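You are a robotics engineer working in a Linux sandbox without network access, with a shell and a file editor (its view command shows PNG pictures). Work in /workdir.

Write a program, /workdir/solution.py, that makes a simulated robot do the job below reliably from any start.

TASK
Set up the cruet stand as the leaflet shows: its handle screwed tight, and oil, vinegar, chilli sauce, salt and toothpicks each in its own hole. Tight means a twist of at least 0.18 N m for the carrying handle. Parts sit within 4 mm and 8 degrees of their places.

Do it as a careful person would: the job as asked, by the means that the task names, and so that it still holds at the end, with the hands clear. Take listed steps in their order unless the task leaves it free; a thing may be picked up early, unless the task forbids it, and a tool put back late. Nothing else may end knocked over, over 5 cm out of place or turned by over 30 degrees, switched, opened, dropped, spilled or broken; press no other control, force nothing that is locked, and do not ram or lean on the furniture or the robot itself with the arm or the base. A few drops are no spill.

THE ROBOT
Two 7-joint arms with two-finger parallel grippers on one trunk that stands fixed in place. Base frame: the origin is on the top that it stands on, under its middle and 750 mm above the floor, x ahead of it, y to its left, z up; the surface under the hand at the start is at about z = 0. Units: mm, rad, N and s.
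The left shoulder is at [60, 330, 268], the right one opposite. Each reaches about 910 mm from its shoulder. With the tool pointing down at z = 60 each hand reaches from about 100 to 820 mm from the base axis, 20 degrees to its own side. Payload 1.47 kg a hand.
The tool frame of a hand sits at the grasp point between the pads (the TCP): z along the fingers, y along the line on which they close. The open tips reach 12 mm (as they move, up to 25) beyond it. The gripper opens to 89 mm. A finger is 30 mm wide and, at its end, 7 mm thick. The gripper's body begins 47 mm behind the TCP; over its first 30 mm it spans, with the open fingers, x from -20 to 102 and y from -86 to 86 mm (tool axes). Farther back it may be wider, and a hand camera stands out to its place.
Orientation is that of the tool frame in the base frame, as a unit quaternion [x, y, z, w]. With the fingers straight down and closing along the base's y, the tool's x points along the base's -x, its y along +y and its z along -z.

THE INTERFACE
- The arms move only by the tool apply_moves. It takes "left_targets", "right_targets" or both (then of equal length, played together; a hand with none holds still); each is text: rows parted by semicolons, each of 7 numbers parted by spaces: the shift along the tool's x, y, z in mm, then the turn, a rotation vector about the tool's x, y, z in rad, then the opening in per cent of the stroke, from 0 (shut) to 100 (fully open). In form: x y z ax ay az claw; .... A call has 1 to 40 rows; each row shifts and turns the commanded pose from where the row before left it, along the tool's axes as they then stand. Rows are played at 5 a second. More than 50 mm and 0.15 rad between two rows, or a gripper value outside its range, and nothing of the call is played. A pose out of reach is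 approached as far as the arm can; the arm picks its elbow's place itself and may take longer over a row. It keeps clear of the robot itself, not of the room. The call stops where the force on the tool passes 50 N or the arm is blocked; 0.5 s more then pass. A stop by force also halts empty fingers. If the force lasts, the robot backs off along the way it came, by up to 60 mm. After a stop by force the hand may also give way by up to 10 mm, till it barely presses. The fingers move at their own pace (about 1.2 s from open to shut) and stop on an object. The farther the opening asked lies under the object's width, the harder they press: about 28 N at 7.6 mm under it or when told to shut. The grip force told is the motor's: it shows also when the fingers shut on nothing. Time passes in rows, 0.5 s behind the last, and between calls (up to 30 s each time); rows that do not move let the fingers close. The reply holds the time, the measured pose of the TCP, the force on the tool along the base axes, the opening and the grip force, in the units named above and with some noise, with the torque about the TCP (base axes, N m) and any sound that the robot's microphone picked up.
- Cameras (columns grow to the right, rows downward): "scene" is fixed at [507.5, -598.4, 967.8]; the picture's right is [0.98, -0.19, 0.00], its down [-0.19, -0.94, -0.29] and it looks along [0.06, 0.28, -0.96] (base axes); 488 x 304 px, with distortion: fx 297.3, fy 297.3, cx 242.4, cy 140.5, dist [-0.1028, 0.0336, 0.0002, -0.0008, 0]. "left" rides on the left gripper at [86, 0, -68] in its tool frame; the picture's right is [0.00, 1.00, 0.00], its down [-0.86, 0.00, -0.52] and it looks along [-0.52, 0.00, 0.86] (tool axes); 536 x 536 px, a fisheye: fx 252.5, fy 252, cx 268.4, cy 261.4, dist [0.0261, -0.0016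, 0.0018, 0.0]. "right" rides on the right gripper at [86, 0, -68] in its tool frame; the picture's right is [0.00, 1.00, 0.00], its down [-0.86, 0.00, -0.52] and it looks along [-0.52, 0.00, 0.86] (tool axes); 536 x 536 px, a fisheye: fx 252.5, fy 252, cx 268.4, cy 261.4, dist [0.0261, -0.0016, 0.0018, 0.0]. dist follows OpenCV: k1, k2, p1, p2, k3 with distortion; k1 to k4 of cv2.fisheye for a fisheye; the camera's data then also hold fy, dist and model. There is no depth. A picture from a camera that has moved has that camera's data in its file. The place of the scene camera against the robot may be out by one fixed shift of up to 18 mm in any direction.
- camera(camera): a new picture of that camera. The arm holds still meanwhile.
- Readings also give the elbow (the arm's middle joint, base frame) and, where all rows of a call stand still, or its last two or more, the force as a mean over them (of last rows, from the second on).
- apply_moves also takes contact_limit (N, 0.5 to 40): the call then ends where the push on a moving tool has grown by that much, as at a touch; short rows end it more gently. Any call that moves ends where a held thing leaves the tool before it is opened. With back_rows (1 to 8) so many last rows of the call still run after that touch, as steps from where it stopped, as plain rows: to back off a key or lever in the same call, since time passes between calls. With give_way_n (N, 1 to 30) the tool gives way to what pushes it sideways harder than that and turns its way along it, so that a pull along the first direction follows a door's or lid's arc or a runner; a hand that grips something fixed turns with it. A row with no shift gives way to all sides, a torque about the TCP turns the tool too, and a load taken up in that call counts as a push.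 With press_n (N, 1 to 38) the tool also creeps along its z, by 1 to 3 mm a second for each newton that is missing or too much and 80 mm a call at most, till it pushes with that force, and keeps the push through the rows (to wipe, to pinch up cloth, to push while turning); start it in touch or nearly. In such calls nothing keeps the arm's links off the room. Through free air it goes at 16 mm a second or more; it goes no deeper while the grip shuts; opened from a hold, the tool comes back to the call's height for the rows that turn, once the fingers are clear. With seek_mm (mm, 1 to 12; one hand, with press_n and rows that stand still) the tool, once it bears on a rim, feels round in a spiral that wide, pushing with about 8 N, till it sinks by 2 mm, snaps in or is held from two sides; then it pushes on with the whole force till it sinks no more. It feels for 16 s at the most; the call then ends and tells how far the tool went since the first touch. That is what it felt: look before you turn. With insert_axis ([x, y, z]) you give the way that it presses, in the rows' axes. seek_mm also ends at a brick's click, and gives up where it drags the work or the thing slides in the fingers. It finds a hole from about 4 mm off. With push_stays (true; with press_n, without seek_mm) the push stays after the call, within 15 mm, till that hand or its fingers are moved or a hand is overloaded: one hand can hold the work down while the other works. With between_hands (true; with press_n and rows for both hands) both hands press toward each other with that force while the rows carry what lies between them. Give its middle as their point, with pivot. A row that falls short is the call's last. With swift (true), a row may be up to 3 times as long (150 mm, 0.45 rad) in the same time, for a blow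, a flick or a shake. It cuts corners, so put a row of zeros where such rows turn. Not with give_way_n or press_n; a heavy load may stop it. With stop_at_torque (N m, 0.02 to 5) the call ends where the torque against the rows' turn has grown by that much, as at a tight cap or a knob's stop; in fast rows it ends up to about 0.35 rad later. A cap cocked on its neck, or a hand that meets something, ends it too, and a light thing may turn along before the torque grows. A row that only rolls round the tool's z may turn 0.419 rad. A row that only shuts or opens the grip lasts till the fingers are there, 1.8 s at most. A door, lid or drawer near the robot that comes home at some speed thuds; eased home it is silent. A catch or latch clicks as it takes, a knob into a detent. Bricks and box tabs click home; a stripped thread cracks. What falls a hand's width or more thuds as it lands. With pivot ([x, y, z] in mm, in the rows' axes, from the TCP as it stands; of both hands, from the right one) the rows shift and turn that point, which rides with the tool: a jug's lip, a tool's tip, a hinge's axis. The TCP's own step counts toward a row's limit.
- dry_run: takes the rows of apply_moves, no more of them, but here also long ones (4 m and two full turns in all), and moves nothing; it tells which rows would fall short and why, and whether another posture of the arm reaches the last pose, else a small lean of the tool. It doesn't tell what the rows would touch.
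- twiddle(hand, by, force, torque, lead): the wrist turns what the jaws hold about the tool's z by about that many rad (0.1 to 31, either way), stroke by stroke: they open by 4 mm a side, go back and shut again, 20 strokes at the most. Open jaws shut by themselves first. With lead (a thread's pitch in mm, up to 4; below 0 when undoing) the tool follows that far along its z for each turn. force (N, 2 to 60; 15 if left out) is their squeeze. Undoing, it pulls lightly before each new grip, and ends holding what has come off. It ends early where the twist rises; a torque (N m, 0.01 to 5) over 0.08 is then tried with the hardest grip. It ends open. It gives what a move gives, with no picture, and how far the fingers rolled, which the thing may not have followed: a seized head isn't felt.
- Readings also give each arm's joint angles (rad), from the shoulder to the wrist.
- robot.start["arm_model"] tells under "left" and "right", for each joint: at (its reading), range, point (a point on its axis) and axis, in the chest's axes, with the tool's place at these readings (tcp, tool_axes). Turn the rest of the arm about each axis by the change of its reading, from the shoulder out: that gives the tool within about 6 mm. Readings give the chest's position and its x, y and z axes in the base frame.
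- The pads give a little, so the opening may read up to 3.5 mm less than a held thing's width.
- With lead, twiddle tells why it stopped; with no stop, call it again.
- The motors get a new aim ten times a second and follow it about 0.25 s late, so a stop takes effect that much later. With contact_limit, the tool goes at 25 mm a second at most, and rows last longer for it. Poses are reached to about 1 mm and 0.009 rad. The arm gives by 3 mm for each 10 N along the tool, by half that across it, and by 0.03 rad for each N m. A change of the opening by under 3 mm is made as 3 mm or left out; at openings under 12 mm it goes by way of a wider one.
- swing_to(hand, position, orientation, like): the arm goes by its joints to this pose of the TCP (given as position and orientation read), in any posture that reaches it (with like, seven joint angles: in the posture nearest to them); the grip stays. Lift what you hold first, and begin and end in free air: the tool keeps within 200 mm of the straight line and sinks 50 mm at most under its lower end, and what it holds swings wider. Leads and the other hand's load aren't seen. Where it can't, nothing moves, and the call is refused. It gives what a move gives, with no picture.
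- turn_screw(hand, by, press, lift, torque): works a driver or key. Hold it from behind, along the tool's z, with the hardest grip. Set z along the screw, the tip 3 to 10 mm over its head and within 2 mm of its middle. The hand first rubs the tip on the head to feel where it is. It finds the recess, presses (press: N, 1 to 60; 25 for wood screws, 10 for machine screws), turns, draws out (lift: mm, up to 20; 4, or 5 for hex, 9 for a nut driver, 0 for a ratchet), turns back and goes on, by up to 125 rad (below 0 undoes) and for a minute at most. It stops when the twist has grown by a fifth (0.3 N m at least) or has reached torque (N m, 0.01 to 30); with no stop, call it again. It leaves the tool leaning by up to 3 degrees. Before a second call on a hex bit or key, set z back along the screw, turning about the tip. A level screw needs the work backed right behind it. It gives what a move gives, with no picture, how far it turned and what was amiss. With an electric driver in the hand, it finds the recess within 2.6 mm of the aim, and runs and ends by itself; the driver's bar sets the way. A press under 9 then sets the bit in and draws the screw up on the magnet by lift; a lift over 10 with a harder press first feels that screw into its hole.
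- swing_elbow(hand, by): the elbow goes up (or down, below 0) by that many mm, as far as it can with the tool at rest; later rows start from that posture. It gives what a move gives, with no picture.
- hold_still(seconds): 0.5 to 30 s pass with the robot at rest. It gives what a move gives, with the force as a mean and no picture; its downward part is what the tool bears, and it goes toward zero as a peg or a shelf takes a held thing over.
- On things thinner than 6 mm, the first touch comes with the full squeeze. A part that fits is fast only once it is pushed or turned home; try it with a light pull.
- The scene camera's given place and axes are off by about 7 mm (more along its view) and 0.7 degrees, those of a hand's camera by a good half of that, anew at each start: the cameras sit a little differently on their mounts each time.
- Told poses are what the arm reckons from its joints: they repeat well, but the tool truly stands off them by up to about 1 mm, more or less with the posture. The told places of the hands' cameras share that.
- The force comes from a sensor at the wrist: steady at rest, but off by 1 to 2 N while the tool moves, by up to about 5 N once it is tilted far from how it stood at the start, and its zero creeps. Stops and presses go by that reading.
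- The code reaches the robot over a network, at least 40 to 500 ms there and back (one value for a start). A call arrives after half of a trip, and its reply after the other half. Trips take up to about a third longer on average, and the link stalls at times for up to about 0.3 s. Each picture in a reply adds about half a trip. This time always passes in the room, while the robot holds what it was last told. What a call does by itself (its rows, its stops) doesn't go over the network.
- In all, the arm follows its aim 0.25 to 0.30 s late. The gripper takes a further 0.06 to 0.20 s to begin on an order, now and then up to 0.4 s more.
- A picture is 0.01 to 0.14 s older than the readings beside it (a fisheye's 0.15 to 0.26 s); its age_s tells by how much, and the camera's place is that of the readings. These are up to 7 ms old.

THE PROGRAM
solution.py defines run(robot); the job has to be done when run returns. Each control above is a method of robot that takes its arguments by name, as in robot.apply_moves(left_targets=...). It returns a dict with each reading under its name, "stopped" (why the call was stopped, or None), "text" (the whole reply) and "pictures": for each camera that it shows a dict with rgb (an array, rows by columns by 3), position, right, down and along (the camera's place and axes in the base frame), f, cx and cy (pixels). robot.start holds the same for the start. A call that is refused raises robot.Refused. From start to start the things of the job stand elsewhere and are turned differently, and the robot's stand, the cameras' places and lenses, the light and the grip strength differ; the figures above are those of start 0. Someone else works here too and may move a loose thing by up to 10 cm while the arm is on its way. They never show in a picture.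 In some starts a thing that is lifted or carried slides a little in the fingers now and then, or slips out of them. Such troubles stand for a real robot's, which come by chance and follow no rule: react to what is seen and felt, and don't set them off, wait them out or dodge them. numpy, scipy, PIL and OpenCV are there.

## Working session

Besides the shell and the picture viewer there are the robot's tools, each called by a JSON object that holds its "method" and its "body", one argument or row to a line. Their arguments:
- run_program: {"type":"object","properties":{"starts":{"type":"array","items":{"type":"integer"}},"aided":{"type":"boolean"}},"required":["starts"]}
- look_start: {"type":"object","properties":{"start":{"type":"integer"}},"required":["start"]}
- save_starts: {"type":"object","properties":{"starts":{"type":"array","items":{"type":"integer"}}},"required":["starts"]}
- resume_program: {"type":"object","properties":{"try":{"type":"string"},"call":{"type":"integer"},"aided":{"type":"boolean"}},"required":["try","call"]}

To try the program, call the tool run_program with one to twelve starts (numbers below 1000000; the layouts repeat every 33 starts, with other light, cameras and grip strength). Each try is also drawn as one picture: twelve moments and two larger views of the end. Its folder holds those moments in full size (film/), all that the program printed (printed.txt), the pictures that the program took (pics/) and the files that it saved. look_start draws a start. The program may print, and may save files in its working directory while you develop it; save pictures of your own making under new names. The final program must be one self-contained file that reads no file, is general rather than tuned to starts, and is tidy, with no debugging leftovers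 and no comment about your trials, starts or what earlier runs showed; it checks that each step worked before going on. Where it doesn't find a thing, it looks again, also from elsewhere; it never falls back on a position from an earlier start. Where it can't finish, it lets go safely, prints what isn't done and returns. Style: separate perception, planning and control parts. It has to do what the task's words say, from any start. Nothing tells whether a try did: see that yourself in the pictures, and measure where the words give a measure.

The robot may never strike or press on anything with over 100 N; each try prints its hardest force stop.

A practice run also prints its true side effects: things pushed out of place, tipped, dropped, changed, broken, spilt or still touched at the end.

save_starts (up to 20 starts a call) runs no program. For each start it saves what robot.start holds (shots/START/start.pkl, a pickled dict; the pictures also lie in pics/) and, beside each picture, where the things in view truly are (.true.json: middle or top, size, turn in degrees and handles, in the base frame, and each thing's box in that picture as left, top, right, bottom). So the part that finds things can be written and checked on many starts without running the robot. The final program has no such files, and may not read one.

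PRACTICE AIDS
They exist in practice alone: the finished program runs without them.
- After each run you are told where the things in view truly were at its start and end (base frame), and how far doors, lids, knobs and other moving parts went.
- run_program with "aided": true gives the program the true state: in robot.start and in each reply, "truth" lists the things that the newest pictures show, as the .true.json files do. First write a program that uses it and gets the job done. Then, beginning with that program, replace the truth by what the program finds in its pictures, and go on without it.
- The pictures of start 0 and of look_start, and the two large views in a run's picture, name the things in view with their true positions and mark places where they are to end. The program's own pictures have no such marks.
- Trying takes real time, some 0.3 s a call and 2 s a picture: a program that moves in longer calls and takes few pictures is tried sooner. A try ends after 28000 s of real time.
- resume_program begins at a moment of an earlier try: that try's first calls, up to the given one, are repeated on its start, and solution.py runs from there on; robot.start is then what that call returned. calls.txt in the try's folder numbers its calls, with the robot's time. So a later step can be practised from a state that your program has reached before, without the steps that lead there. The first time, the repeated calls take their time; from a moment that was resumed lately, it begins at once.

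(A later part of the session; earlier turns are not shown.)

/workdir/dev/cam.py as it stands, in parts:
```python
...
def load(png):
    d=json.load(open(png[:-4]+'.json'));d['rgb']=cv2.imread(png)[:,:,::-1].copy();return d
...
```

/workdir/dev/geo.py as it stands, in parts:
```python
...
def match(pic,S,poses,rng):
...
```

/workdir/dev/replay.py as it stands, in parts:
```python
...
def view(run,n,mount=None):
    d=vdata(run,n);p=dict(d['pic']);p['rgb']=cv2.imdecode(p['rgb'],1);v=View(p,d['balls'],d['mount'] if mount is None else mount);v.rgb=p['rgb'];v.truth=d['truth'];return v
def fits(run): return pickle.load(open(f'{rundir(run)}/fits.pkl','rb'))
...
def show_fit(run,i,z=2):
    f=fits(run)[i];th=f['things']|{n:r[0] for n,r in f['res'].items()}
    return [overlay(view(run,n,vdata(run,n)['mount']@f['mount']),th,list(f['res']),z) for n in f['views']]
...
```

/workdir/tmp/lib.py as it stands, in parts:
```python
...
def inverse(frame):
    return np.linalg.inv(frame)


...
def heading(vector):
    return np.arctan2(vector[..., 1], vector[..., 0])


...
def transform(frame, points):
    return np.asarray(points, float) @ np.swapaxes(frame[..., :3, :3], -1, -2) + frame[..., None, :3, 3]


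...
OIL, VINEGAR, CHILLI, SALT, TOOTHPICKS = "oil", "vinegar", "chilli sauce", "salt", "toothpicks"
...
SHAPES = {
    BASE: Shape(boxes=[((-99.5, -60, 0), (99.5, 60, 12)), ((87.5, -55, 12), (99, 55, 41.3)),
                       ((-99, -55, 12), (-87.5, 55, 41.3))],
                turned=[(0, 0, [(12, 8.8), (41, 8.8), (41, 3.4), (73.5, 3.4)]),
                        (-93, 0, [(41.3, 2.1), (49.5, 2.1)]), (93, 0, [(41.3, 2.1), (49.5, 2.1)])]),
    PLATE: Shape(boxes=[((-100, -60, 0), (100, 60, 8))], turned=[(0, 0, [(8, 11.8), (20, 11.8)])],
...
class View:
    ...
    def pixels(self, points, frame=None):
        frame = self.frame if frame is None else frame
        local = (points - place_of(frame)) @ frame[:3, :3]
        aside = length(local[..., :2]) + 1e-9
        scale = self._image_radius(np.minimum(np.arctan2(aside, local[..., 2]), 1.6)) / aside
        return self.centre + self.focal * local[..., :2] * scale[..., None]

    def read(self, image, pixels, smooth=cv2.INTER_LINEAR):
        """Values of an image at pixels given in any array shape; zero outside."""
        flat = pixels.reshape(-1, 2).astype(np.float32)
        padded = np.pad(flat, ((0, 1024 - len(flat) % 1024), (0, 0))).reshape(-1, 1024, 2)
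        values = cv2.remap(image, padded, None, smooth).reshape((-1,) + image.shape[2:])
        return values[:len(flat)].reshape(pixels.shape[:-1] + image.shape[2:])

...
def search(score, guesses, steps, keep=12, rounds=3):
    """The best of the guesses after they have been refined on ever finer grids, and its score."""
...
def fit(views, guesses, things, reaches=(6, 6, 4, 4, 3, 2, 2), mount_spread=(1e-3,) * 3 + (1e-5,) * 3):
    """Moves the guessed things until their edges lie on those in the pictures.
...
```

```bash
cd /workdir; sed -n '48,92p;205,216p;360,373p;467,516p' runs/020_start77/log.txt | cut -c1-190
```

```text
 == take_hold plate
 transfers 1.9s [(7.8, 0, 54), (7.8, 0, 54)]
 route 0.0s 1
  #30 75s swing  p [409.6, 474.1, 182.1] w 88.8/0 F [-0.2, 0.4, 0.1] Tz 0.0 dq 0.04 q [ 1.1 -1.1 -1.2  2.4 -0.9  1.4 -2.3]  
  #31 77s swing  p [536.3, 472.3, 179.7] w 88.8/0 F [-0.1, 0.0, 0.2] Tz 0.0 dq 0.02 q [ 1.6 -1.  -1.5  1.9 -1.   1.4 -2.3]  
  #33 80s apply  p [536.9, 471.4, 180.7] w 54.0/0 F [-0.1, 0.2, 0.0] Tz 0.0  
 fit11 plate: [536.9 471.5  -0.9] yaw 12.2 lean 0.1 moved [ 0.1  0.1 -0.1] sup 0.95/324 err [-0.1 -0.5 -0.9] truetilt 0
  #36 86s apply {'contact_limit': 6} p [536.5, 471.5, 78.4] w 54.0/0 F [-0.1, 0.2, 0.1] Tz 0.01  
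 fit16 plate: [537.1 471.7  -0.6] yaw 12.2 lean 0.1 moved [0.1 0.2 0.3] sup 0.92/290 err [ 0.1 -0.3 -0.6] truetilt 0
  #39 90s apply {'contact_limit': 4} p [537.0, 471.5, 33.9] w 54.0/0 F [0.0, 0.0, -0.2] Tz 0.01  
  #40 92s apply  p [536.9, 471.3, 34.7] w 23.2/28 F [0.2, 0.2, 2.7] Tz 0.0  
  #41 95s apply  p [537.8, 471.2, 179.9] w 23.2/28 F [-0.2, 0.1, -0.8] Tz 0.0  
 fit21 plate: [537.6 471.2 144.4] yaw 12.0 lean 0.1 moved [-0.2 -0.3  0.2] sup 0.86/222 err [-0.4  0.2 -0.6] truetilt 0
 == insert
 == carry
 route 0.0s 1
  #44 98s swing  p [412.8, 460.2, 172.4] w 23.2/28 F [0.2, 0.1, -1.3] Tz 0.01 dq 0.04 q [ 1.2 -1.2 -1.3  2.3 -1.   1.6 -2.4]  
  #45 100s swing  p [299.7, 459.8, 179.9] w 23.2/28 F [0.0, 0.1, -1.3] Tz 0.0 dq 0.05 q [ 0.9 -1.5 -1.   2.6 -1.   1.7 -2.4]  
 fit26 plate: [299.9 459.7 144.9] yaw 0.1 lean 0.3 moved [ 0.3 -0.2  0. ] sup 0.82/222 err [-0.1 -0.3 -0.1] truetilt 0
  #49 106s apply {'contact_limit': 6} p [299.8, 459.0, 116.5] w 23.2/28 F [0.1, 0.0, -1.1] Tz 0.0  
 fit33 plate: [299.9 459.   81.7] yaw 0.0 lean 0.3 moved [-0.1  0.2  0.3] sup 0.86/221 err [-0.1  0.  -0.3] truetilt 0
  #52 108s apply {'contact_limit': 6} p [299.8, 458.9, 116.5] w 23.2/27 F [0.3, 0.1, -0.8] Tz 0.0  
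 == lower
  #53 112s apply {'contact_limit': 4} p [299.5, 459.8, 81.0] w 23.2/28 F [0.0, 0.4, 0.0] Tz 0.06 STOP stopped in row 17 (left hand): touch; the commanded pose now lies on t 
  #54 113s apply {'contact_limit': 4} p [299.5, 459.9, 81.1] w 23.2/28 F [0.5, 0.3, 0.3] Tz 0.12 STOP stopped in row 3 (left hand): touch; the commanded pose now lies on th 
 plate 4.602798644519986
Trying again: the plate didn't go down to its place.
  #55 118s apply {'contact_limit': 10} p [298.4, 458.9, 189.7] w 22.1/28 F [0.2, 0.0, -1.1] Tz 0.0  
 == insert
 == carry
 route 0.0s 1
  #56 119s swing  p [299.1, 459.0, 179.9] w 22.1/28 F [-0.2, 0.2, -1.1] Tz 0.01 dq 0.04 q [ 0.8 -1.4 -1.   2.7 -1.   1.7 -2.5]  
 fit40 plate: [299.  459.6 145.8] yaw -0.1 lean 1.0 moved [-0.8 -0.1  0.4] sup 0.28/220 err [-1.2 -0.5  0.8] truetilt 2
 fit41 plate: [300.  459.5 145. ] yaw -7.9 lean 1.9 moved [0.1 0.1 0.5] sup 0.81/224 err [-0.3 -0.5 -0. ] truetilt 2
  #60 124s apply {'contact_limit': 6} p [300.3, 459.3, 116.6] w 22.1/28 F [0.1, 0.1, -1.0] Tz 0.0  
 fit48 plate: [299.4 459.1  81.7] yaw 0.3 lean 0.3 moved [-0.3  0.3  0. ] sup 0.83/222 err [-0.6  0.1 -0.3] truetilt 0
 fit52 toothpicks: [102.4 583.3   0.5] yaw -0.3 lean 0.0 moved [ 0.3 -0.5 -0. ] sup 0.50/24 err [-0.6 -0.7  0.5] truetilt 0
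  #63 127s apply {'contact_limit': 6} p [300.8, 460.1, 116.6] w 22.1/28 F [0.2, 0.1, -1.0] Tz 0.01  
 == lower
  #64 132s apply {'contact_limit': 4} p [301.2, 459.8, 76.7] w 22.1/28 F [-0.6, 0.2, 0.3] Tz -0.02 STOP stopped in row 18 (left hand): touch; the commanded pose now lies on t 
 plate -0.19601207086407868
 == let_go
  #65 133s apply  p [301.2, 459.8, 76.6] w 33.6/0 F [-0.4, 0.5, 0.2] Tz 0.01  
  #66 138s apply {'contact_limit': 8} p [300.8, 458.8, 180.5] w 33.6/0 F [-0.2, 0.2, 0.1] Tz 0.0  
 fit55 plate: [300.3 459.6  41.5] yaw 0.0 lean 0.2 moved [ 0.7  0.2 -0.2] sup 0.92/298 err [-0.7 -0.4 -0.5] truetilt 0
 == insert
 == carry
 route 0.1s 2
  #173 316s swing  p [263.5, 576.3, 277.9] w 21.6/28 F [-0.3, 0.4, -0.7] Tz -0.01 dq 0.01 q [ 0.2 -0.8 -0.8  2.4 -0.6  1.5  0.9]  
  #174 318s swing  p [253.9, 523.1, 259.0] w 21.6/28 F [-0.1, 0.4, -0.9] Tz -0.01 dq 0.07 q [ 0.4 -1.2 -0.8  2.5 -0.7  1.7  1.8]  
  #175 320s swing  p [249.5, 484.2, 230.6] w 21.6/28 F [-0.4, 0.0, -0.8] Tz -0.01 dq 0.09 q [ 0.7 -1.5 -0.8  2.6 -0.8  1.9  2.6]  
 fit128 oil: [247.5 484.6 107.9] yaw 103.7 lean 0.6 moved [-0.4 -0.2 -0.6] sup 0.72/108 err [-0.2  0.2  0.6] truetilt 1
 fit129 plate: [300.2 460.5  41. ] yaw -1.1 lean 0.2 moved [ 0.3  0.3 -0.1] sup 0.94/217 err [ 0.2 -0.5 -1. ] truetilt 0
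 fit133 salt: [389.6 344.6   0.2] yaw 0.2 lean 0.0 moved [0.2 0.1 0. ] sup 0.16/111 err [-0.4 -0.4  0.2] truetilt 0
Trying again: the salt is no longer where it was.
  #179 324s apply {'contact_limit': 10} p [249.3, 484.2, 278.1] w 21.6/28 F [-0.3, 0.2, -1.1] Tz -0.01  
 == survey
 == take_hold chilli sauce
 transfers 3.2s [(11.8, 24, 52), (11.8, 24, 52)]
 route 0.0s 1
  #301 544s swing  p [223.9, 333.3, 179.6] w 45.9/0 F [0.0, 0.0, 0.3] Tz -0.01 dq 0.09 q [ 1.3 -1.5 -1.   2.7 -0.7  2.   1. ]  
  #303 545s apply  p [224.4, 333.1, 179.5] w 52.1/0 F [0.2, 0.0, 0.4] Tz -0.01  
 fit209 chilli sauce: [219.2 333.5   0.1] yaw 0.4 lean 0.1 moved [ 0.3  0.4 -0. ] sup 0.75/131 err [ 0.2 -0.4 -1.1] truetilt 0
  #306 548s apply {'contact_limit': 6} p [224.1, 333.4, 145.3] w 51.5/0 F [0.2, 0.0, 0.4] Tz -0.01  
 fit210 chilli sauce: [219.1 333.4   0.1] yaw 0.4 lean 0.1 moved [-0.  -0.2  0. ] sup 0.80/106 err [ 0.2 -0.6 -1.1] truetilt 0
  #309 552s apply {'contact_limit': 4} p [224.1, 333.8, 99.5] w 51.5/0 F [0.0, -0.2, 0.5] Tz -0.02  
  #310 554s apply  p [224.1, 333.7, 99.6] w 21.6/28 F [-0.1, 0.1, 0.5] Tz 0.0  
  #311 556s apply  p [223.7, 333.8, 180.0] w 21.6/28 F [0.1, -0.1, -0.5] Tz -0.02  
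 fit211 chilli sauce: [218.3 333.4  81.8] yaw 0.3 lean 0.3 moved [-0.2 -0.   1.5] sup 0.96/24 err [-0.4 -0.5  0.6] truetilt 0
Trying again: the chilli sauce has shifted too far in the fingers.
  #314 561s apply {'contact_limit': 10} p [223.7, 333.9, 254.2] w 21.6/27 F [0.3, 0.0, -0.3] Tz -0.01  
 == survey
 route 0.0s 1
  #396 748s swing  p [72.7, 490.4, 261.6] w 33.3/0 F [0.4, 0.3, 0.3] Tz -0.03 dq 0.02 q [-1.  -0.8 -0.4  2.5 -0.1  1.8 -1.1]  
  #397 750s swing  p [-3.1, 481.9, 335.2] w 33.3/0 F [0.0, 0.3, 0.5] Tz -0.01 dq 0.06 q [-1.1 -1.  -0.5  2.3 -0.2  2.  -2.4]  
 route 0.0s 1
  #400 753s swing  p [293.0, 491.9, 332.5] w 33.3/0 F [0.2, 0.3, 0.3] Tz 0.0 dq 0.01 q [-0.7 -0.6 -0.   2.3  0.1  1.5 -1.9]  
 route 0.0s 1
  #403 756s swing  p [419.2, 486.6, 343.5] w 33.3/0 F [0.2, 0.1, 0.4] Tz 0.0 dq 0.02 q [-0.7 -0.3  0.2  2.   0.1  1.4 -1.5]  
  #404 758s swing  p [550.9, 433.9, 332.3] w 33.3/0 F [-0.2, 0.0, 0.9] Tz -0.01 dq 0.09 q [-0.7  0.   0.4  1.7  0.1  1.3 -1.1]  
 route 0.0s 1
  #407 762s swing  p [452.3, 567.8, 332.2] w 33.3/0 F [0.4, -0.1, 0.6] Tz 0.01 dq 0.07 q [-0.8 -0.2  0.2  1.9 -0.   1.2  0.4]  
 route 0.0s 1
  #410 765s swing  p [227.7, 614.1, 368.5] w 33.3/0 F [0.3, 0.3, 0.4] Tz 0.01 dq 0.02 q [-0.9 -0.6 -0.   2.2 -0.1  1.4  0.3]  
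  #411 766s swing  p [59.4, 555.7, 333.2] w 33.3/0 F [0.4, 0.2, 0.5] Tz 0.01 dq 0.01 q [-1.1 -1.1 -0.3  2.5 -0.3  1.6  0.2]  
 fit223 plate: [299.8 460.5  41.5] yaw -1.1 lean 0.0 moved [ 0.1  0.1 -0.2] sup 0.73/1072 err [-0.2 -0.5 -0.5] truetilt 0
     colour 0.20
 fit224 chilli sauce: [116.6 444.    0.1] yaw 90.0 lean 0.0 moved [0.4 1.1 0.1] sup 0.79/601 err [-0.4 -1.  -1.2] truetilt 0
 fit225 plate: [299.7 460.5  41.7] yaw -1.1 lean 0.0 moved [-0.9  0.1 -0.3] sup 0.74/1073 err [-0.3 -0.5 -0.3] truetilt 0
     colour 0.20
 fit226 plate: [517.2 417.5  41.9] yaw 89.2 lean 0.0 moved [-0.9 -0.4 -0.1] sup 0.18/1752 err [217.2 -43.5  -0.1] truetilt 0
 fit227 plate: [554.8 416.9  41.7] yaw 86.6 lean 0.4 moved [ 0.2 -0.5  0. ] sup 0.17/1708 err [254.8 -44.1  -0.3] truetilt 0
 fit228 plate: [535.2 452.1  42.1] yaw -178.7 lean 0.0 moved [-0.4 -0.8  0.1] sup 0.20/1682 err [235.2  -8.9   0.1] truetilt 0
 fit229 plate: [527.5 428.   44.7] yaw 179.1 lean 0.2 moved [-0.2  0.3  0.1] sup 0.24/1648 err [227.6 -33.    2.7] truetilt 0
 route 0.7s 2
  #414 782s swing  p [-2.3, 586.8, 404.4] w 33.3/0 F [0.4, 0.0, 0.5] Tz 0.0 dq 0.06 q [-1.8 -0.8 -0.1  2.2  0.   1.6 -0.3]  
  #415 784s swing  p [-86.1, 393.0, 332.3] w 33.3/0 F [0.4, 0.1, 0.7] Tz 0.01 dq 0.06 q [-2.2 -1.3 -0.3  2.5 -0.2  1.8 -0.9]  
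 route 0.5s 2
  #418 788s swing  p [-19.9, 494.2, 377.0] w 33.3/0 F [0.5, 0.1, 0.3] Tz 0.0 dq 0.10 q [-2.  -1.  -0.1  2.3  0.   1.8 -1.7]  
  #419 790s swing  p [9.1, 591.8, 332.5] w 33.3/0 F [0.7, 0.5, 0.6] Tz 0.0 dq 0.06 q [-1.3 -0.7 -0.4  2.3 -0.2  1.6 -2.3]  
 route 0.0s 1
  #422 793s swing  p [107.2, 617.9, 354.3] w 33.3/0 F [0.0, 0.3, 0.5] Tz -0.01 dq 0.02 q [-0.3 -0.8 -0.7  2.1 -0.4  1.7 -2.4]  
  #423 795s swing  p [245.9, 617.9, 332.7] w 33.3/0 F [0.4, 0.1, 0.5] Tz -0.01 dq 0.00 q [ 0.5 -0.9 -0.9  2.  -0.6  1.8 -2.4]  
 route 0.0s 1
  #426 798s swing  p [415.5, 616.0, 308.2] w 33.3/0 F [0.2, 0.2, 0.6] Tz 0.0 dq 0.01 q [ 1.3 -0.8 -1.4  1.6 -0.6  1.8 -2.3]  
  #427 800s swing  p [571.1, 550.4, 332.6] w 33.3/0 F [0.2, -0.4, 0.7] Tz -0.01 dq 0.05 q [ 2.  -0.7 -1.9  1.2 -0.5  1.7 -2.2]  
 route 0.0s 1
  #430 803s swing  p [613.2, 266.2, 332.9] w 33.3/0 F [0.3, 0.2, 0.8] Tz -0.01 dq 0.01 q [ 2.3 -0.6 -1.8  1.3 -0.5  1.6 -1.4]  
 route 0.0s 1
  #433 807s swing  p [477.1, 291.1, 309.8] w 33.3/0 F [0.4, 0.1, 0.5] Tz -0.02 dq 0.04 q [ 1.7 -0.9 -1.2  1.9 -0.5  1.7 -0.6]  
  #434 808s swing  p [329.2, 335.8, 332.6] w 33.3/0 F [0.2, 0.1, 0.2] Tz 0.0 dq 0.07 q [ 1.1 -1.2 -0.6  2.4 -0.6  1.7  0.2]  
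 fit230 plate: [299.7 460.3  41.5] yaw -1.1 lean 0.0 moved [ 0.  -0.2 -0.2] sup 0.74/2425 err [-0.3 -0.7 -0.5] truetilt 0
     colour 0.20
 fit231 chilli sauce: [116.6 444.    0. ] yaw 90.0 lean 0.0 moved [-0.   0.1 -0. ] sup 0.77/1263 err [-0.4 -0.9 -1.2] truetilt 0
 fit232 plate: [299.7 460.3  41.5] yaw -1.1 lean 0.0 moved [-0.9 -0.1 -0.5] sup 0.74/2424 err [-0.3 -0.7 -0.5] truetilt 0
     colour 0.20
 fit233 plate: [575.6 260.4  41.9] yaw 85.5 lean 0.0 moved [-0.  -0.  -0.1] sup 0.20/2583 err [ 275.6 -200.6   -0.1] truetilt 0
 fit234 plate: [563.5 228.3  41. ] yaw 113.2 lean 0.3 moved [ 0.3 -0.1 -0.2] sup 0.19/2463 err [ 263.5 -232.7   -1. ] truetilt 0
 fit235 plate: [472.8 448.8  41.8] yaw -5.2 lean 0.0 moved [-0.3  0.9 -0.2] sup 0.21/3050 err [172.8 -12.2  -0.2] truetilt 0
 fit236 plate: [499.7 432.4  41.3] yaw -2.1 lean 0.5 moved [0.  0.4 0.1] sup 0.21/3134 err [199.6 -28.6  -0.7] truetilt 0
Trying again: the plate is nowhere to be seen.
```

```bash
cd /workdir; cat dev/replay.py; ls runs/020_start77 | head -20; ls runs/020_start77/film
```

```text
import sys;sys.path[:0]=['/workdir/dev','/workdir/tmp']
import lib;from lib import *
import pickle,glob
np.set_printoptions(precision=2,suppress=True,linewidth=200)
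def rundir(n): return glob.glob(f'/workdir/runs/{int(n):03d}_*')[0] if str(n).isdigit() else n
def vdata(run,n): return pickle.load(open(f'{rundir(run)}/view{n:03d}.pkl','rb'))
def view(run,n,mount=None):
    d=vdata(run,n);p=dict(d['pic']);p['rgb']=cv2.imdecode(p['rgb'],1);v=View(p,d['balls'],d['mount'] if mount is None else mount);v.rgb=p['rgb'];v.truth=d['truth'];return v
def fits(run): return pickle.load(open(f'{rundir(run)}/fits.pkl','rb'))
def overlay(v,things,names,z=2,g=.75):
    im=cv2.resize(np.uint8(255*(v.rgb[:,:,::-1]/255)**g),None,fx=z,fy=z,interpolation=cv2.INTER_CUBIC)
    for n in names:
        l,a=visible_outline(v,n,things)
        if not len(l): continue
        px,nn=edge_normals(v,transform(things[n],l),a@things[n][:3,:3].T);o=edge_offsets(v,px,nn,2)
        for p,k in zip(px,o): cv2.circle(im,tuple(np.int32(((p+.5)*z-.5)*8)),10,(0,255,0) if abs(k)<1 else (255,0,255),-1,cv2.LINE_AA,3)
    return im
def show_fit(run,i,z=2):
    f=fits(run)[i];th=f['things']|{n:r[0] for n,r in f['res'].items()}
    return [overlay(view(run,n,vdata(run,n)['mount']@f['mount']),th,list(f['res']),z) for n in f['views']]
if __name__=='__main__':
    ims=[im for i in sys.argv[2:] for im in show_fit(sys.argv[1],int(i))]
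    ims=[im[:860,40:-40] for im in ims]
    cv2.imwrite('tmp/m.png',np.hstack(ims))
calls.txt
film
film.png
fits.pkl
log.txt
pics
printed.txt
solution.py
view000.pkl
view001.pkl
view002.pkl
view003.pkl
view004.pkl
view005.pkl
view006.pkl
view007.pkl
view008.pkl
view009.pkl
view010.pkl
view011.pkl
00_0s.png
01_57s.png
02_91s.png
03_132s.png
04_193s.png
05_272s.png
06_435s.png
07_616s.png
08_803s.png
09_948s.png
10_1118s.png
11_1310s.png
```

```bash
cd /workdir; OMP_NUM_THREADS=1 python dev/replay.py runs/020_start77 133 211 && cp tmp/m.png tmp/m1.png;  OMP_NUM_THREADS=1 python dev/replay.py runs/020_start77 33 40
```

```text
(no output)
```

View /workdir/tmp/m1.png

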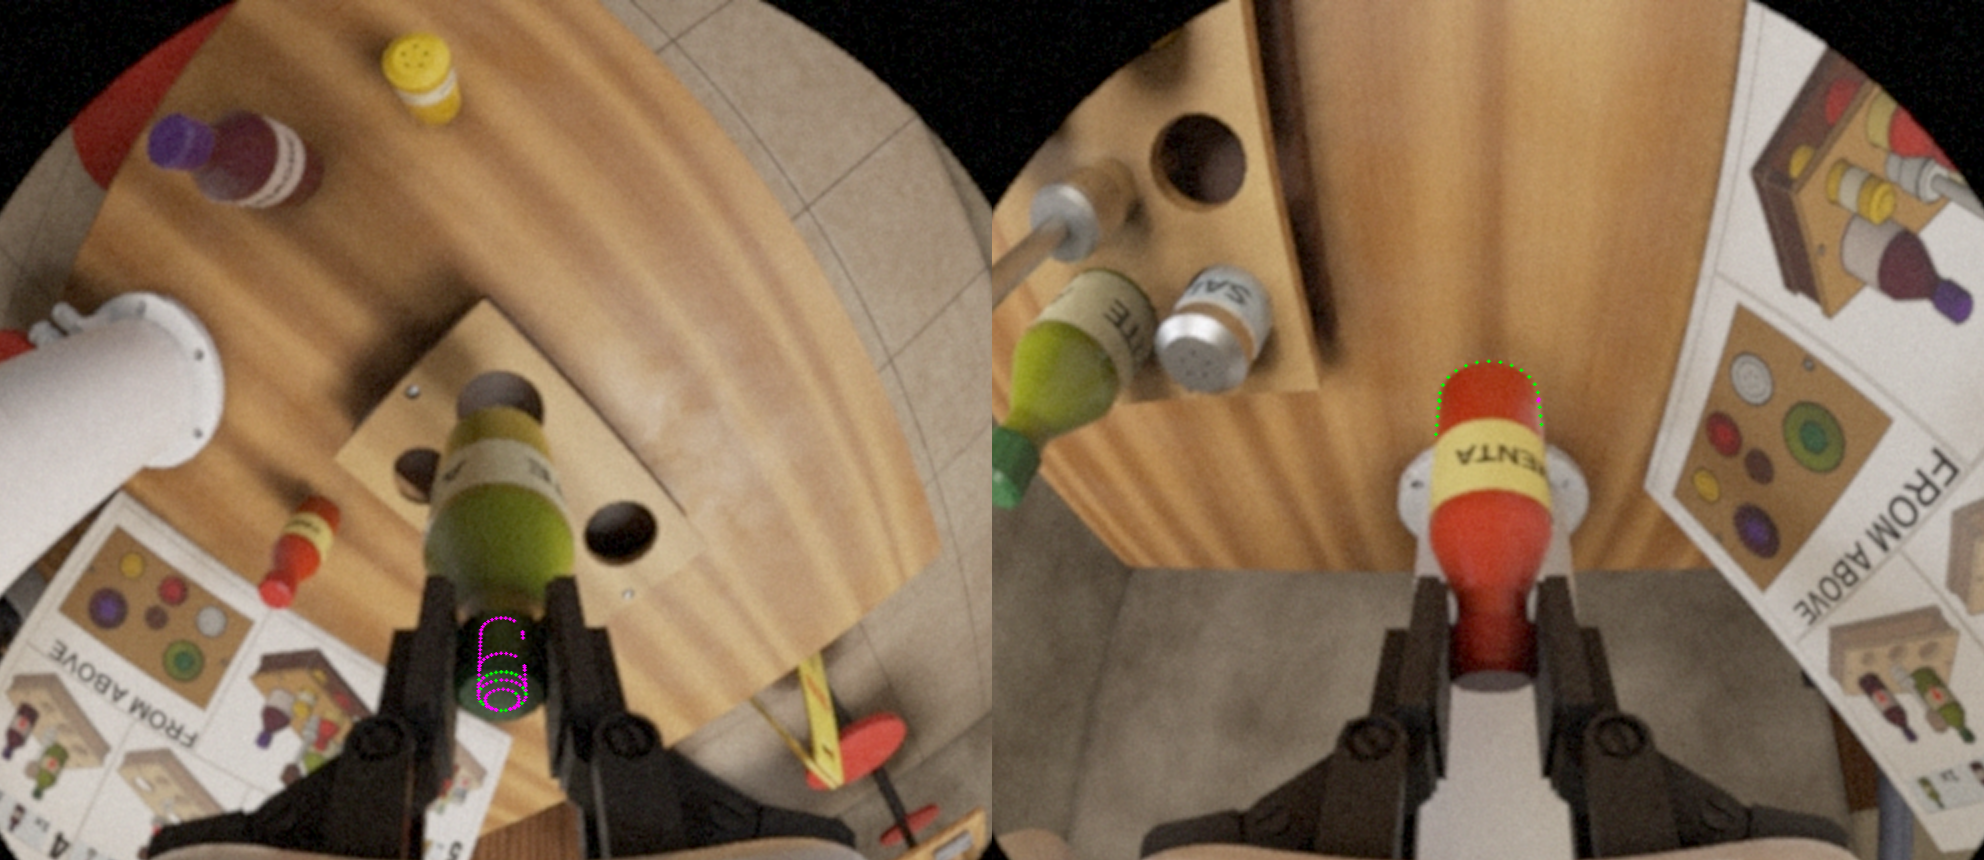

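View /workdir/tmp/m.png

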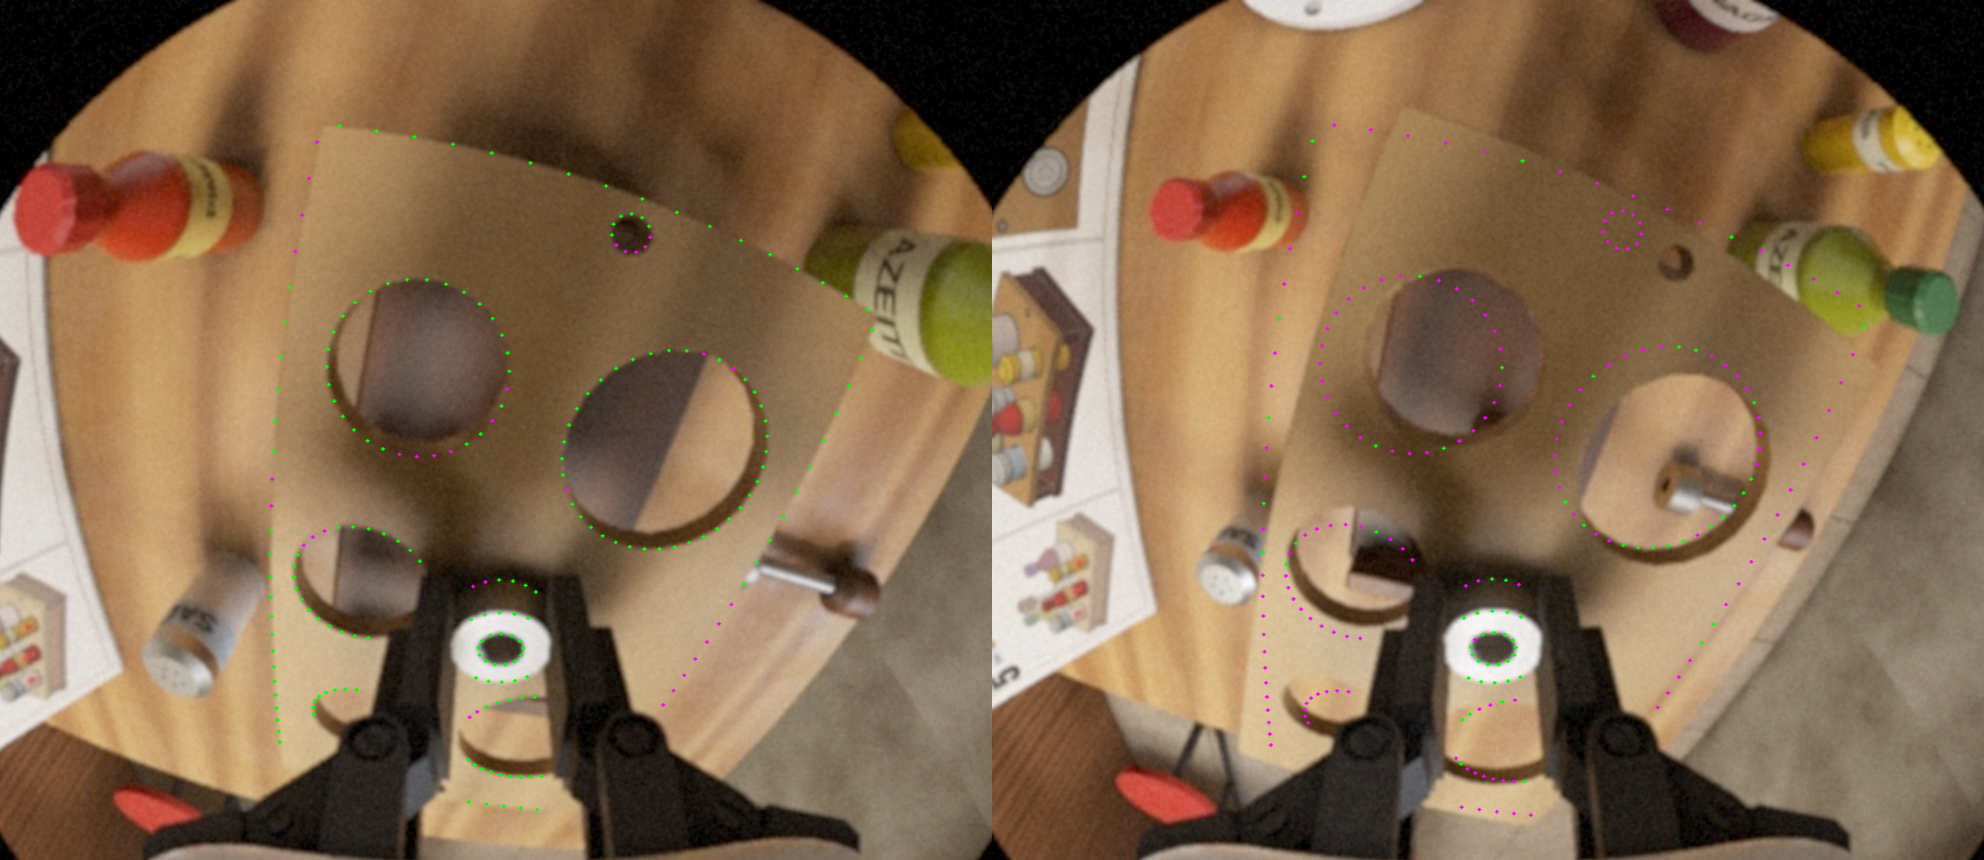

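```bash
cd /workdir; cat > dev/boss.py <<'E'
import sys;sys.path[:0]=['/workdir/dev','/workdir/tmp']
from lib import *
import pickle,glob,re
for d in sorted(glob.glob('runs/0[12]*')):
    try: F=pickle.load(open(d+'/fits.pkl','rb'));L=open(d+'/log.txt').read().split('\n')
    except Exception as e: continue
    w=None;out=[]
    for l in L:
        m=re.search(r' w ([\d.]+)/(\d+)',l)
        if m: w=float(m[1]);g=int(m[2])
        m=re.match(r' fit(\d+) plate.* sup ([\d.]+)',l)
        if m and w and g>10 and float(m[2])>.6:
            f=F[int(m[1])];gu=f['guesses']['plate']
            if gu[2][1]==0.4:
                rel=inverse(f['res']['plate'][0])@gu[1]
                out.append(f"{np.degrees(heading(rel[:3,1]))%180:.1f}:{w}")
    if out: print(d,out)
E
python dev/boss.py
```

```text
runs/019_start51 ['179.6:23.9', '179.6:23.9', '179.6:23.9']
runs/019_start52 ['90.1:23.9', '90.0:23.9', '90.0:23.9']
runs/019_start53 ['179.8:24.0', '179.8:24.0', '179.9:24.0', '179.9:24.0', '179.9:24.0', '179.8:24.0', '179.9:24.0', '179.8:24.0', '179.8:24.0', '179.9:24.0', '179.9:24.0', '179.9:24.0', '179.9:24.0']
runs/020_start66 ['112.7:22.1', '112.6:22.1', '112.6:22.1']
runs/020_start69 ['60.4:23.2', '68.2:22.4', '68.3:22.4']
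runs/020_start74 ['119.9:23.2', '112.9:22.1', '113.1:22.1']
runs/020_start77 ['104.8:23.2', '105.0:23.2', '104.9:23.2', '112.6:22.1', '112.6:22.1']
runs/020_start86 ['23.1:22.3', '23.1:22.0', '23.0:22.0']
runs/020_start87 ['134.7:24.0', '134.9:24.0', '134.9:24.0']
runs/020_start91 ['66.9:22.0', '66.9:22.0', '66.8:22.0']
runs/020_start95 ['135.2:24.0', '135.0:24.0', '135.0:24.0']
```

```bash
cd /workdir; for n in plate handle oil vinegar toothpicks salt "chilli sauce"; do echo -n "$n: "; grep -hE "^ $n -?[0-9]" runs/019*/log.txt runs/020*/log.txt | awk '{printf "%.1f ", $NF}'; echo; done; grep -n -A32 "take_hold oil" runs/020_start69/log.txt | cut -c1-170 | grep -v swing | head -40
```

```text
plate: -0.1 0.6 -0.0 -0.0 -0.5 -0.7 4.6 -0.2 -0.3 -0.2 0.1 -0.4 
handle: 6.1 6.1 6.2 5.1 5.7 5.6 5.9 5.8 5.4 
oil: 3.6 3.5 3.5 3.4 3.7 5.4 4.8 4.7 4.9 4.9 2.6 32.9 2.1 1.5 2.7 2.7 2.3 2.1 
vinegar: 2.7 1.6 -0.0 0.8 2.0 3.2 2.3 
toothpicks: 1.3 0.8 0.7 1.0 1.3 0.2 0.5 
salt: 0.7 0.4 0.4 0.5 0.8 1.1 1.0 
chilli sauce: 2.3 2.5 2.9 2.6 2.3 2.8 
181: == take_hold oil
182- transfers 1.3s [(7.5, 12, 52), (7.5, 12, 52)]
183- route 0.0s 1
186-  #157 323s apply  p [487.0, -435.6, 194.0] w 52.0/0 F [0.8, 0.2, -0.2] Tz -0.01  
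187- fit92 oil: [ 484.7 -438.    -0.3] yaw -4.1 lean 0.1 moved [-0.8 -0.5  0.1] sup 0.75/119 err [-0.4  1.  -1.6] truetilt 0
188-  #160 326s apply {'contact_limit': 6} p [485.6, -435.5, 169.3] w 52.0/0 F [0.7, -0.3, 0.3] Tz -0.01  
189- fit96 oil: [ 484.6 -438.1   -0.3] yaw -4.1 lean 0.1 moved [-0.1 -0.1  0.1] sup 0.72/119 err [-0.5  0.9 -1.5] truetilt 0
190-  #163 330s apply {'contact_limit': 4} p [485.7, -435.4, 124.4] w 52.0/0 F [1.0, 0.0, 0.1] Tz 0.0  
191-  #164 332s apply  p [485.6, -435.5, 124.2] w 21.6/28 F [1.2, 0.3, 0.0] Tz -0.01  
192-  #165 334s apply  p [485.2, -435.0, 194.7] w 21.6/28 F [1.0, -0.1, -1.4] Tz -0.02  
193- fit101 oil: [ 483.9 -437.2   71.1] yaw -3.4 lean 0.5 moved [-0.6 -0.1  1.1] sup 0.62/85 err [-0.3  1.3 -0.1] truetilt 1
194- fit102 oil: [ 494.6 -418.5   66. ] yaw -5.2 lean 16.4 moved [-0.3 -0.6  1.3] sup 0.67/55 err [ 1.3  5.7 -7.8] truetilt 1
195- == insert
196- == carry
197- route 10.2s None
198- route 0.4s 2
202- fit106 oil: [ 249.6 -314.5  110. ] yaw -28.1 lean 0.6 moved [-1.  -0.1  1.9] sup 0.71/82 err [-0.8  0.9  1.7] truetilt 1
203- fit107 plate: [ 296.4 -280.7   41.2] yaw 61.3 lean 0.2 moved [ 0.6  0.1 -0. ] sup 0.98/170 err [ 0.4  1.2 -0.8] truetilt 0
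204-  #174 355s apply {'contact_limit': 6} p [253.9, -312.7, 177.8] w 21.6/28 F [0.9, 0.1, -1.2] Tz -0.01  
205- fit109 oil: [ 250.  -314.6   56.5] yaw -28.9 lean 0.3 moved [-0.3  0.2  0.1] sup 0.59/80 err [-1.3  0.1  1.2] truetilt 1
206- fit110 oil: [ 247.6 -315.4   53.1] yaw -27.0 lean 2.0 moved [-0.8 -0.3  1.9] sup 0.71/84 err [-1.7  0.8 -2.2] truetilt 1
207- fit111 plate: [ 296.  -280.5   41.3] yaw 61.3 lean 0.2 moved [-0.4  0.3  0.2] sup 0.99/171 err [-0.   1.5 -0.7] truetilt 0
208-  #177 358s apply {'contact_limit': 6} p [252.1, -314.8, 181.6] w 21.6/28 F [0.7, 0.2, -1.1] Tz 0.0  
209- == lower
210-  #178 360s apply {'contact_limit': 4} p [252.2, -314.6, 171.8] w 21.6/28 F [0.8, -0.2, -1.2] Tz 0.0 STOP stopped in row 6 (right hand): touch; the commanded pose now
211-  #179 361s apply {'contact_limit': 4} p [252.6, -314.6, 171.0] w 21.6/28 F [-0.1, 0.5, -0.8] Tz 0.02 STOP stopped in row 2 (right hand): touch; the commanded pose no
212- oil 32.909456426820356
213-Trying again: the oil didn't go down to its place.
```

```bash
cd /workdir; cat > dev/zoom.py <<'E'
from replay import *
ims=[]
for a in sys.argv[1:]:
    run,i=a.split(':');run=glob.glob(f'/workdir/runs/{run}')[0]
    im=show_fit(run,int(i),4)[0];ims.append(im[560:1560,850:1300])
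cv2.imwrite('/workdir/tmp/m.png',np.hstack(ims))
E
grep -E "fit[0-9]+ (oil|vinegar|chilli sauce): \[[^]]* (5|4)[0-9]\.[0-9 ]\]" runs/020_start{74,95,86}/log.txt | cut -c1-170; OMP_NUM_THREADS=1 python dev/zoom.py 020_start69:101 020_start69:106 020_start69:109 020_start69:110
```

```text
runs/020_start74/log.txt: fit137 oil: [ 394.4 -302.8   57.3] yaw -9.8 lean 1.5 moved [-0.1 -0.3 -0.6] sup 0.74/93 err [1.2 0.2 0. ] truetilt 1
runs/020_start74/log.txt: fit158 vinegar: [ 437.1 -206.9   55.1] yaw 94.9 lean 2.4 moved [ 0.1 -0.1 -2.2] sup 0.57/115 err [ 0.4  0.6 -1.2] truetilt 1
runs/020_start74/log.txt: fit159 vinegar: [ 437.  -205.9   54.2] yaw 84.3 lean 3.4 moved [ 0.3  0.3 -0.9] sup 0.67/118 err [ 0.3  0.5 -2.2] truetilt 1
runs/020_start74/log.txt: fit204 chilli sauce: [ 469.9 -281.3   58.4] yaw 96.5 lean 0.4 moved [ 0.   0.3 -0.1] sup 0.78/102 err [ 1.9 -0.7  1.1] truetilt 2
runs/020_start95/log.txt: fit95 oil: [426.5 388.7  57.2] yaw -102.9 lean 0.4 moved [-0.  -0.1 -0.2] sup 0.77/92 err [ 0.4 -0.9  0.9] truetilt 1
runs/020_start95/log.txt: fit114 vinegar: [485.2 300.2  56.7] yaw 32.7 lean 2.1 moved [ 0.2  0.2 -1. ] sup 0.58/130 err [ 1.1 -0.  -0.6] truetilt 1
runs/020_start95/log.txt: fit115 vinegar: [482.5 301.1  57.5] yaw 23.4 lean 0.2 moved [0.2 0.1 0.2] sup 0.71/122 err [0.7 0.1 0.3] truetilt 1
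runs/020_start95/log.txt: fit156 chilli sauce: [404.1 312.9  57.6] yaw 168.9 lean 0.3 moved [-0.1 -0.4  0.2] sup 0.81/106 err [-1.1 -0.9  0.4] truetilt 2
runs/020_start86/log.txt: fit128 oil: [349.4 391.8  57.8] yaw 97.5 lean 0.4 moved [ 0.5  0.1 -0.2] sup 0.76/133 err [0.1 1.6 1.6] truetilt 1
runs/020_start86/log.txt: fit154 vinegar: [430.7 329.2  57.5] yaw -126.2 lean 0.2 moved [-0.4  0.1 -0.1] sup 0.64/115 err [ 0.8 -0.7  1.3] truetilt 1
runs/020_start86/log.txt: fit155 vinegar: [431.4 328.7  56.4] yaw -120.0 lean 0.9 moved [0.1 0.1 0.4] sup 0.55/120 err [ 0.6 -0.9  0.1] truetilt 1
runs/020_start86/log.txt: fit198 chilli sauce: [354.3 312.4  57.9] yaw -156.9 lean 0.4 moved [0.1 0.  0.1] sup 0.82/104 err [ 0.  -0.7  1.7] truetilt 2
```

View /workdir/tmp/m.png

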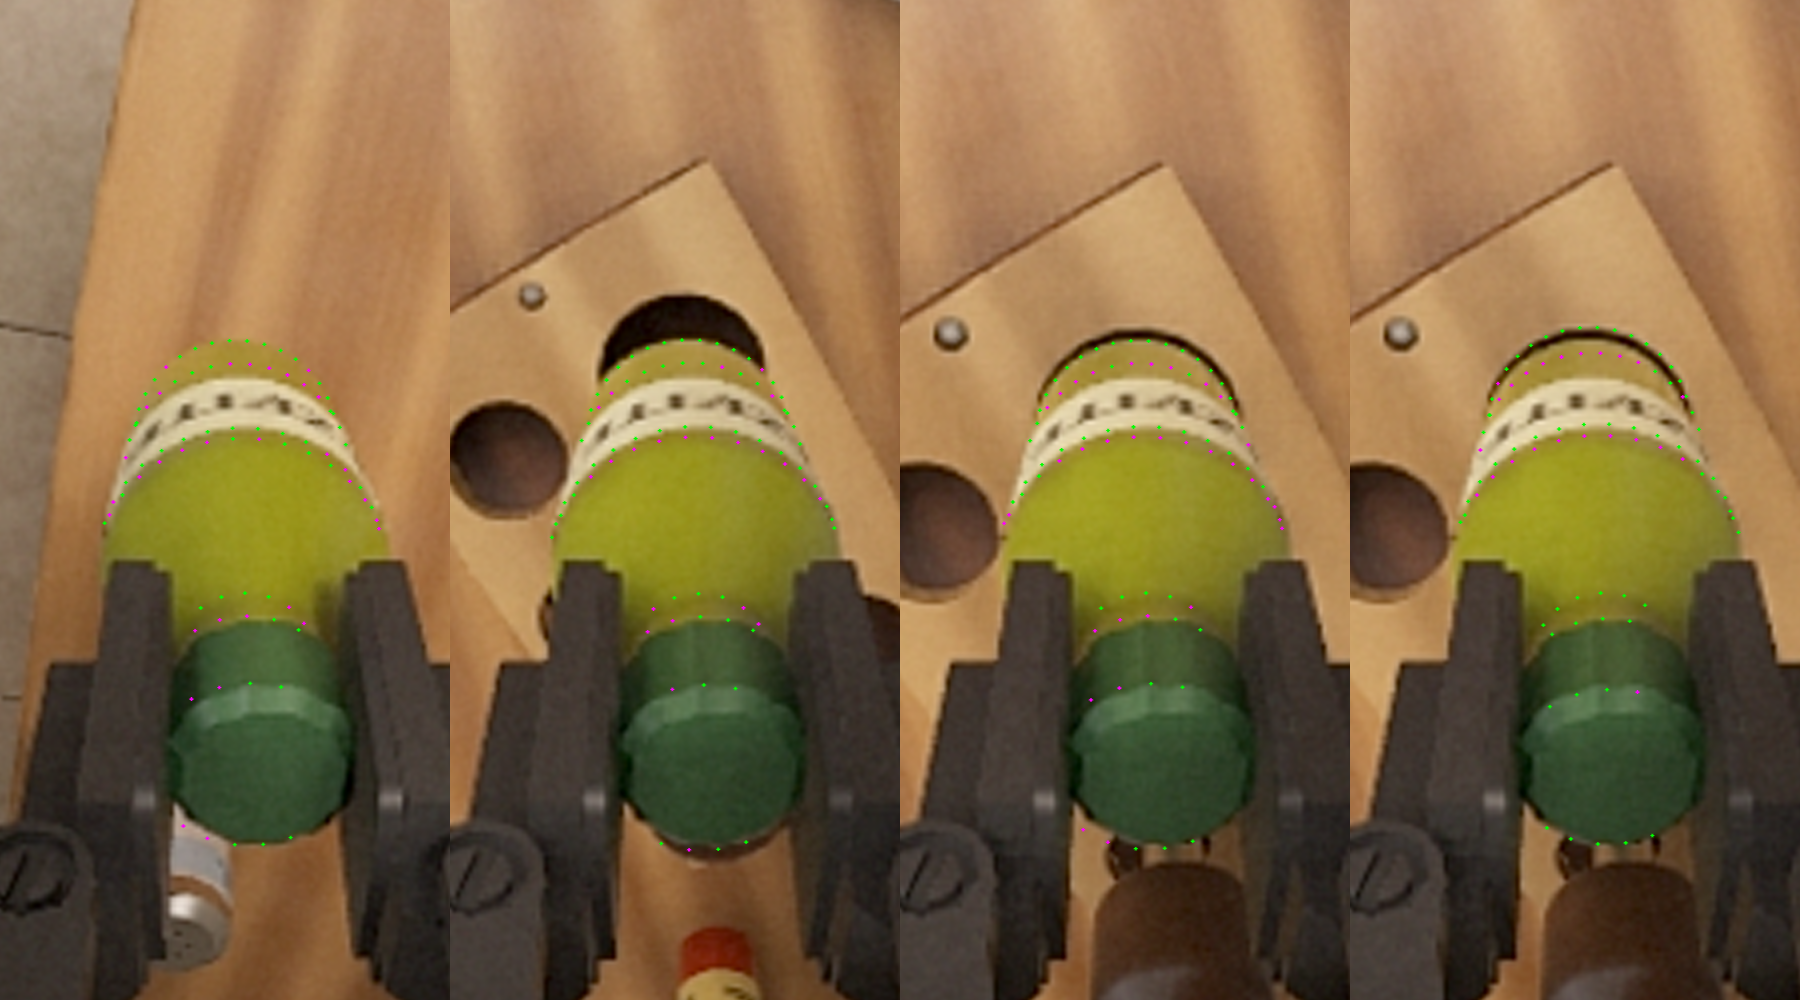

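```bash
cd /workdir; cat > dev/unwrap.py <<'E'
from replay import *
rows=[]
for name in (OIL,VINEGAR,CHILLI,SALT,TOOTHPICKS):
  cols=[]
  for d in sorted(glob.glob('/workdir/runs/019*')+glob.glob('/workdir/runs/020*')):
    F=fits(d)
    # standing fits before the pick: single view, wide reach
    c=[f for f in F if list(f['res'])==[name] and len(f['views'])==1 and not f['a'] and f['guesses'][name][2][1]==4 and f['res'][name][1]>.55]
    if not c: continue
    f=c[0];v=view(d,f['views'][0]);fr=f['res'][name][0];sh=SHAPES[name];pr=sh.turned[0][1]
    e=transform(inverse(fr),[v.eye])[0];h=heading(e)
    z=np.arange(130,-10,-.5);a=h+np.linspace(-1,1,60);r=np.interp(z,pr[:,0],pr[:,1])
    P=np.stack([r[:,None]*np.cos(a),r[:,None]*np.sin(a),z[:,None]+0*a],-1)
    im=v.read(np.ascontiguousarray(v.rgb[:,:,::-1]),v.pixels(transform(fr,P.reshape(-1,3))).reshape(len(z),-1,2))
    im=np.ascontiguousarray(im)
    for zz in pr[:,0]: im[int((130-zz)*2),:8]=(255,0,255)
    cols.append(im)
  row=np.hstack(cols);rows.append(np.pad(row,((0,4),(0,720-row.shape[1]),(0,0))))
cv2.imwrite('/workdir/tmp/m.png',cv2.resize(np.hstack([np.vstack(rows[:3]),np.vstack(rows[3:]+[0*rows[0]])]),None,fx=1.3,fy=1.3))
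E
OMP_NUM_THREADS=1 python dev/unwrap.py
```

```text
(no output)
```

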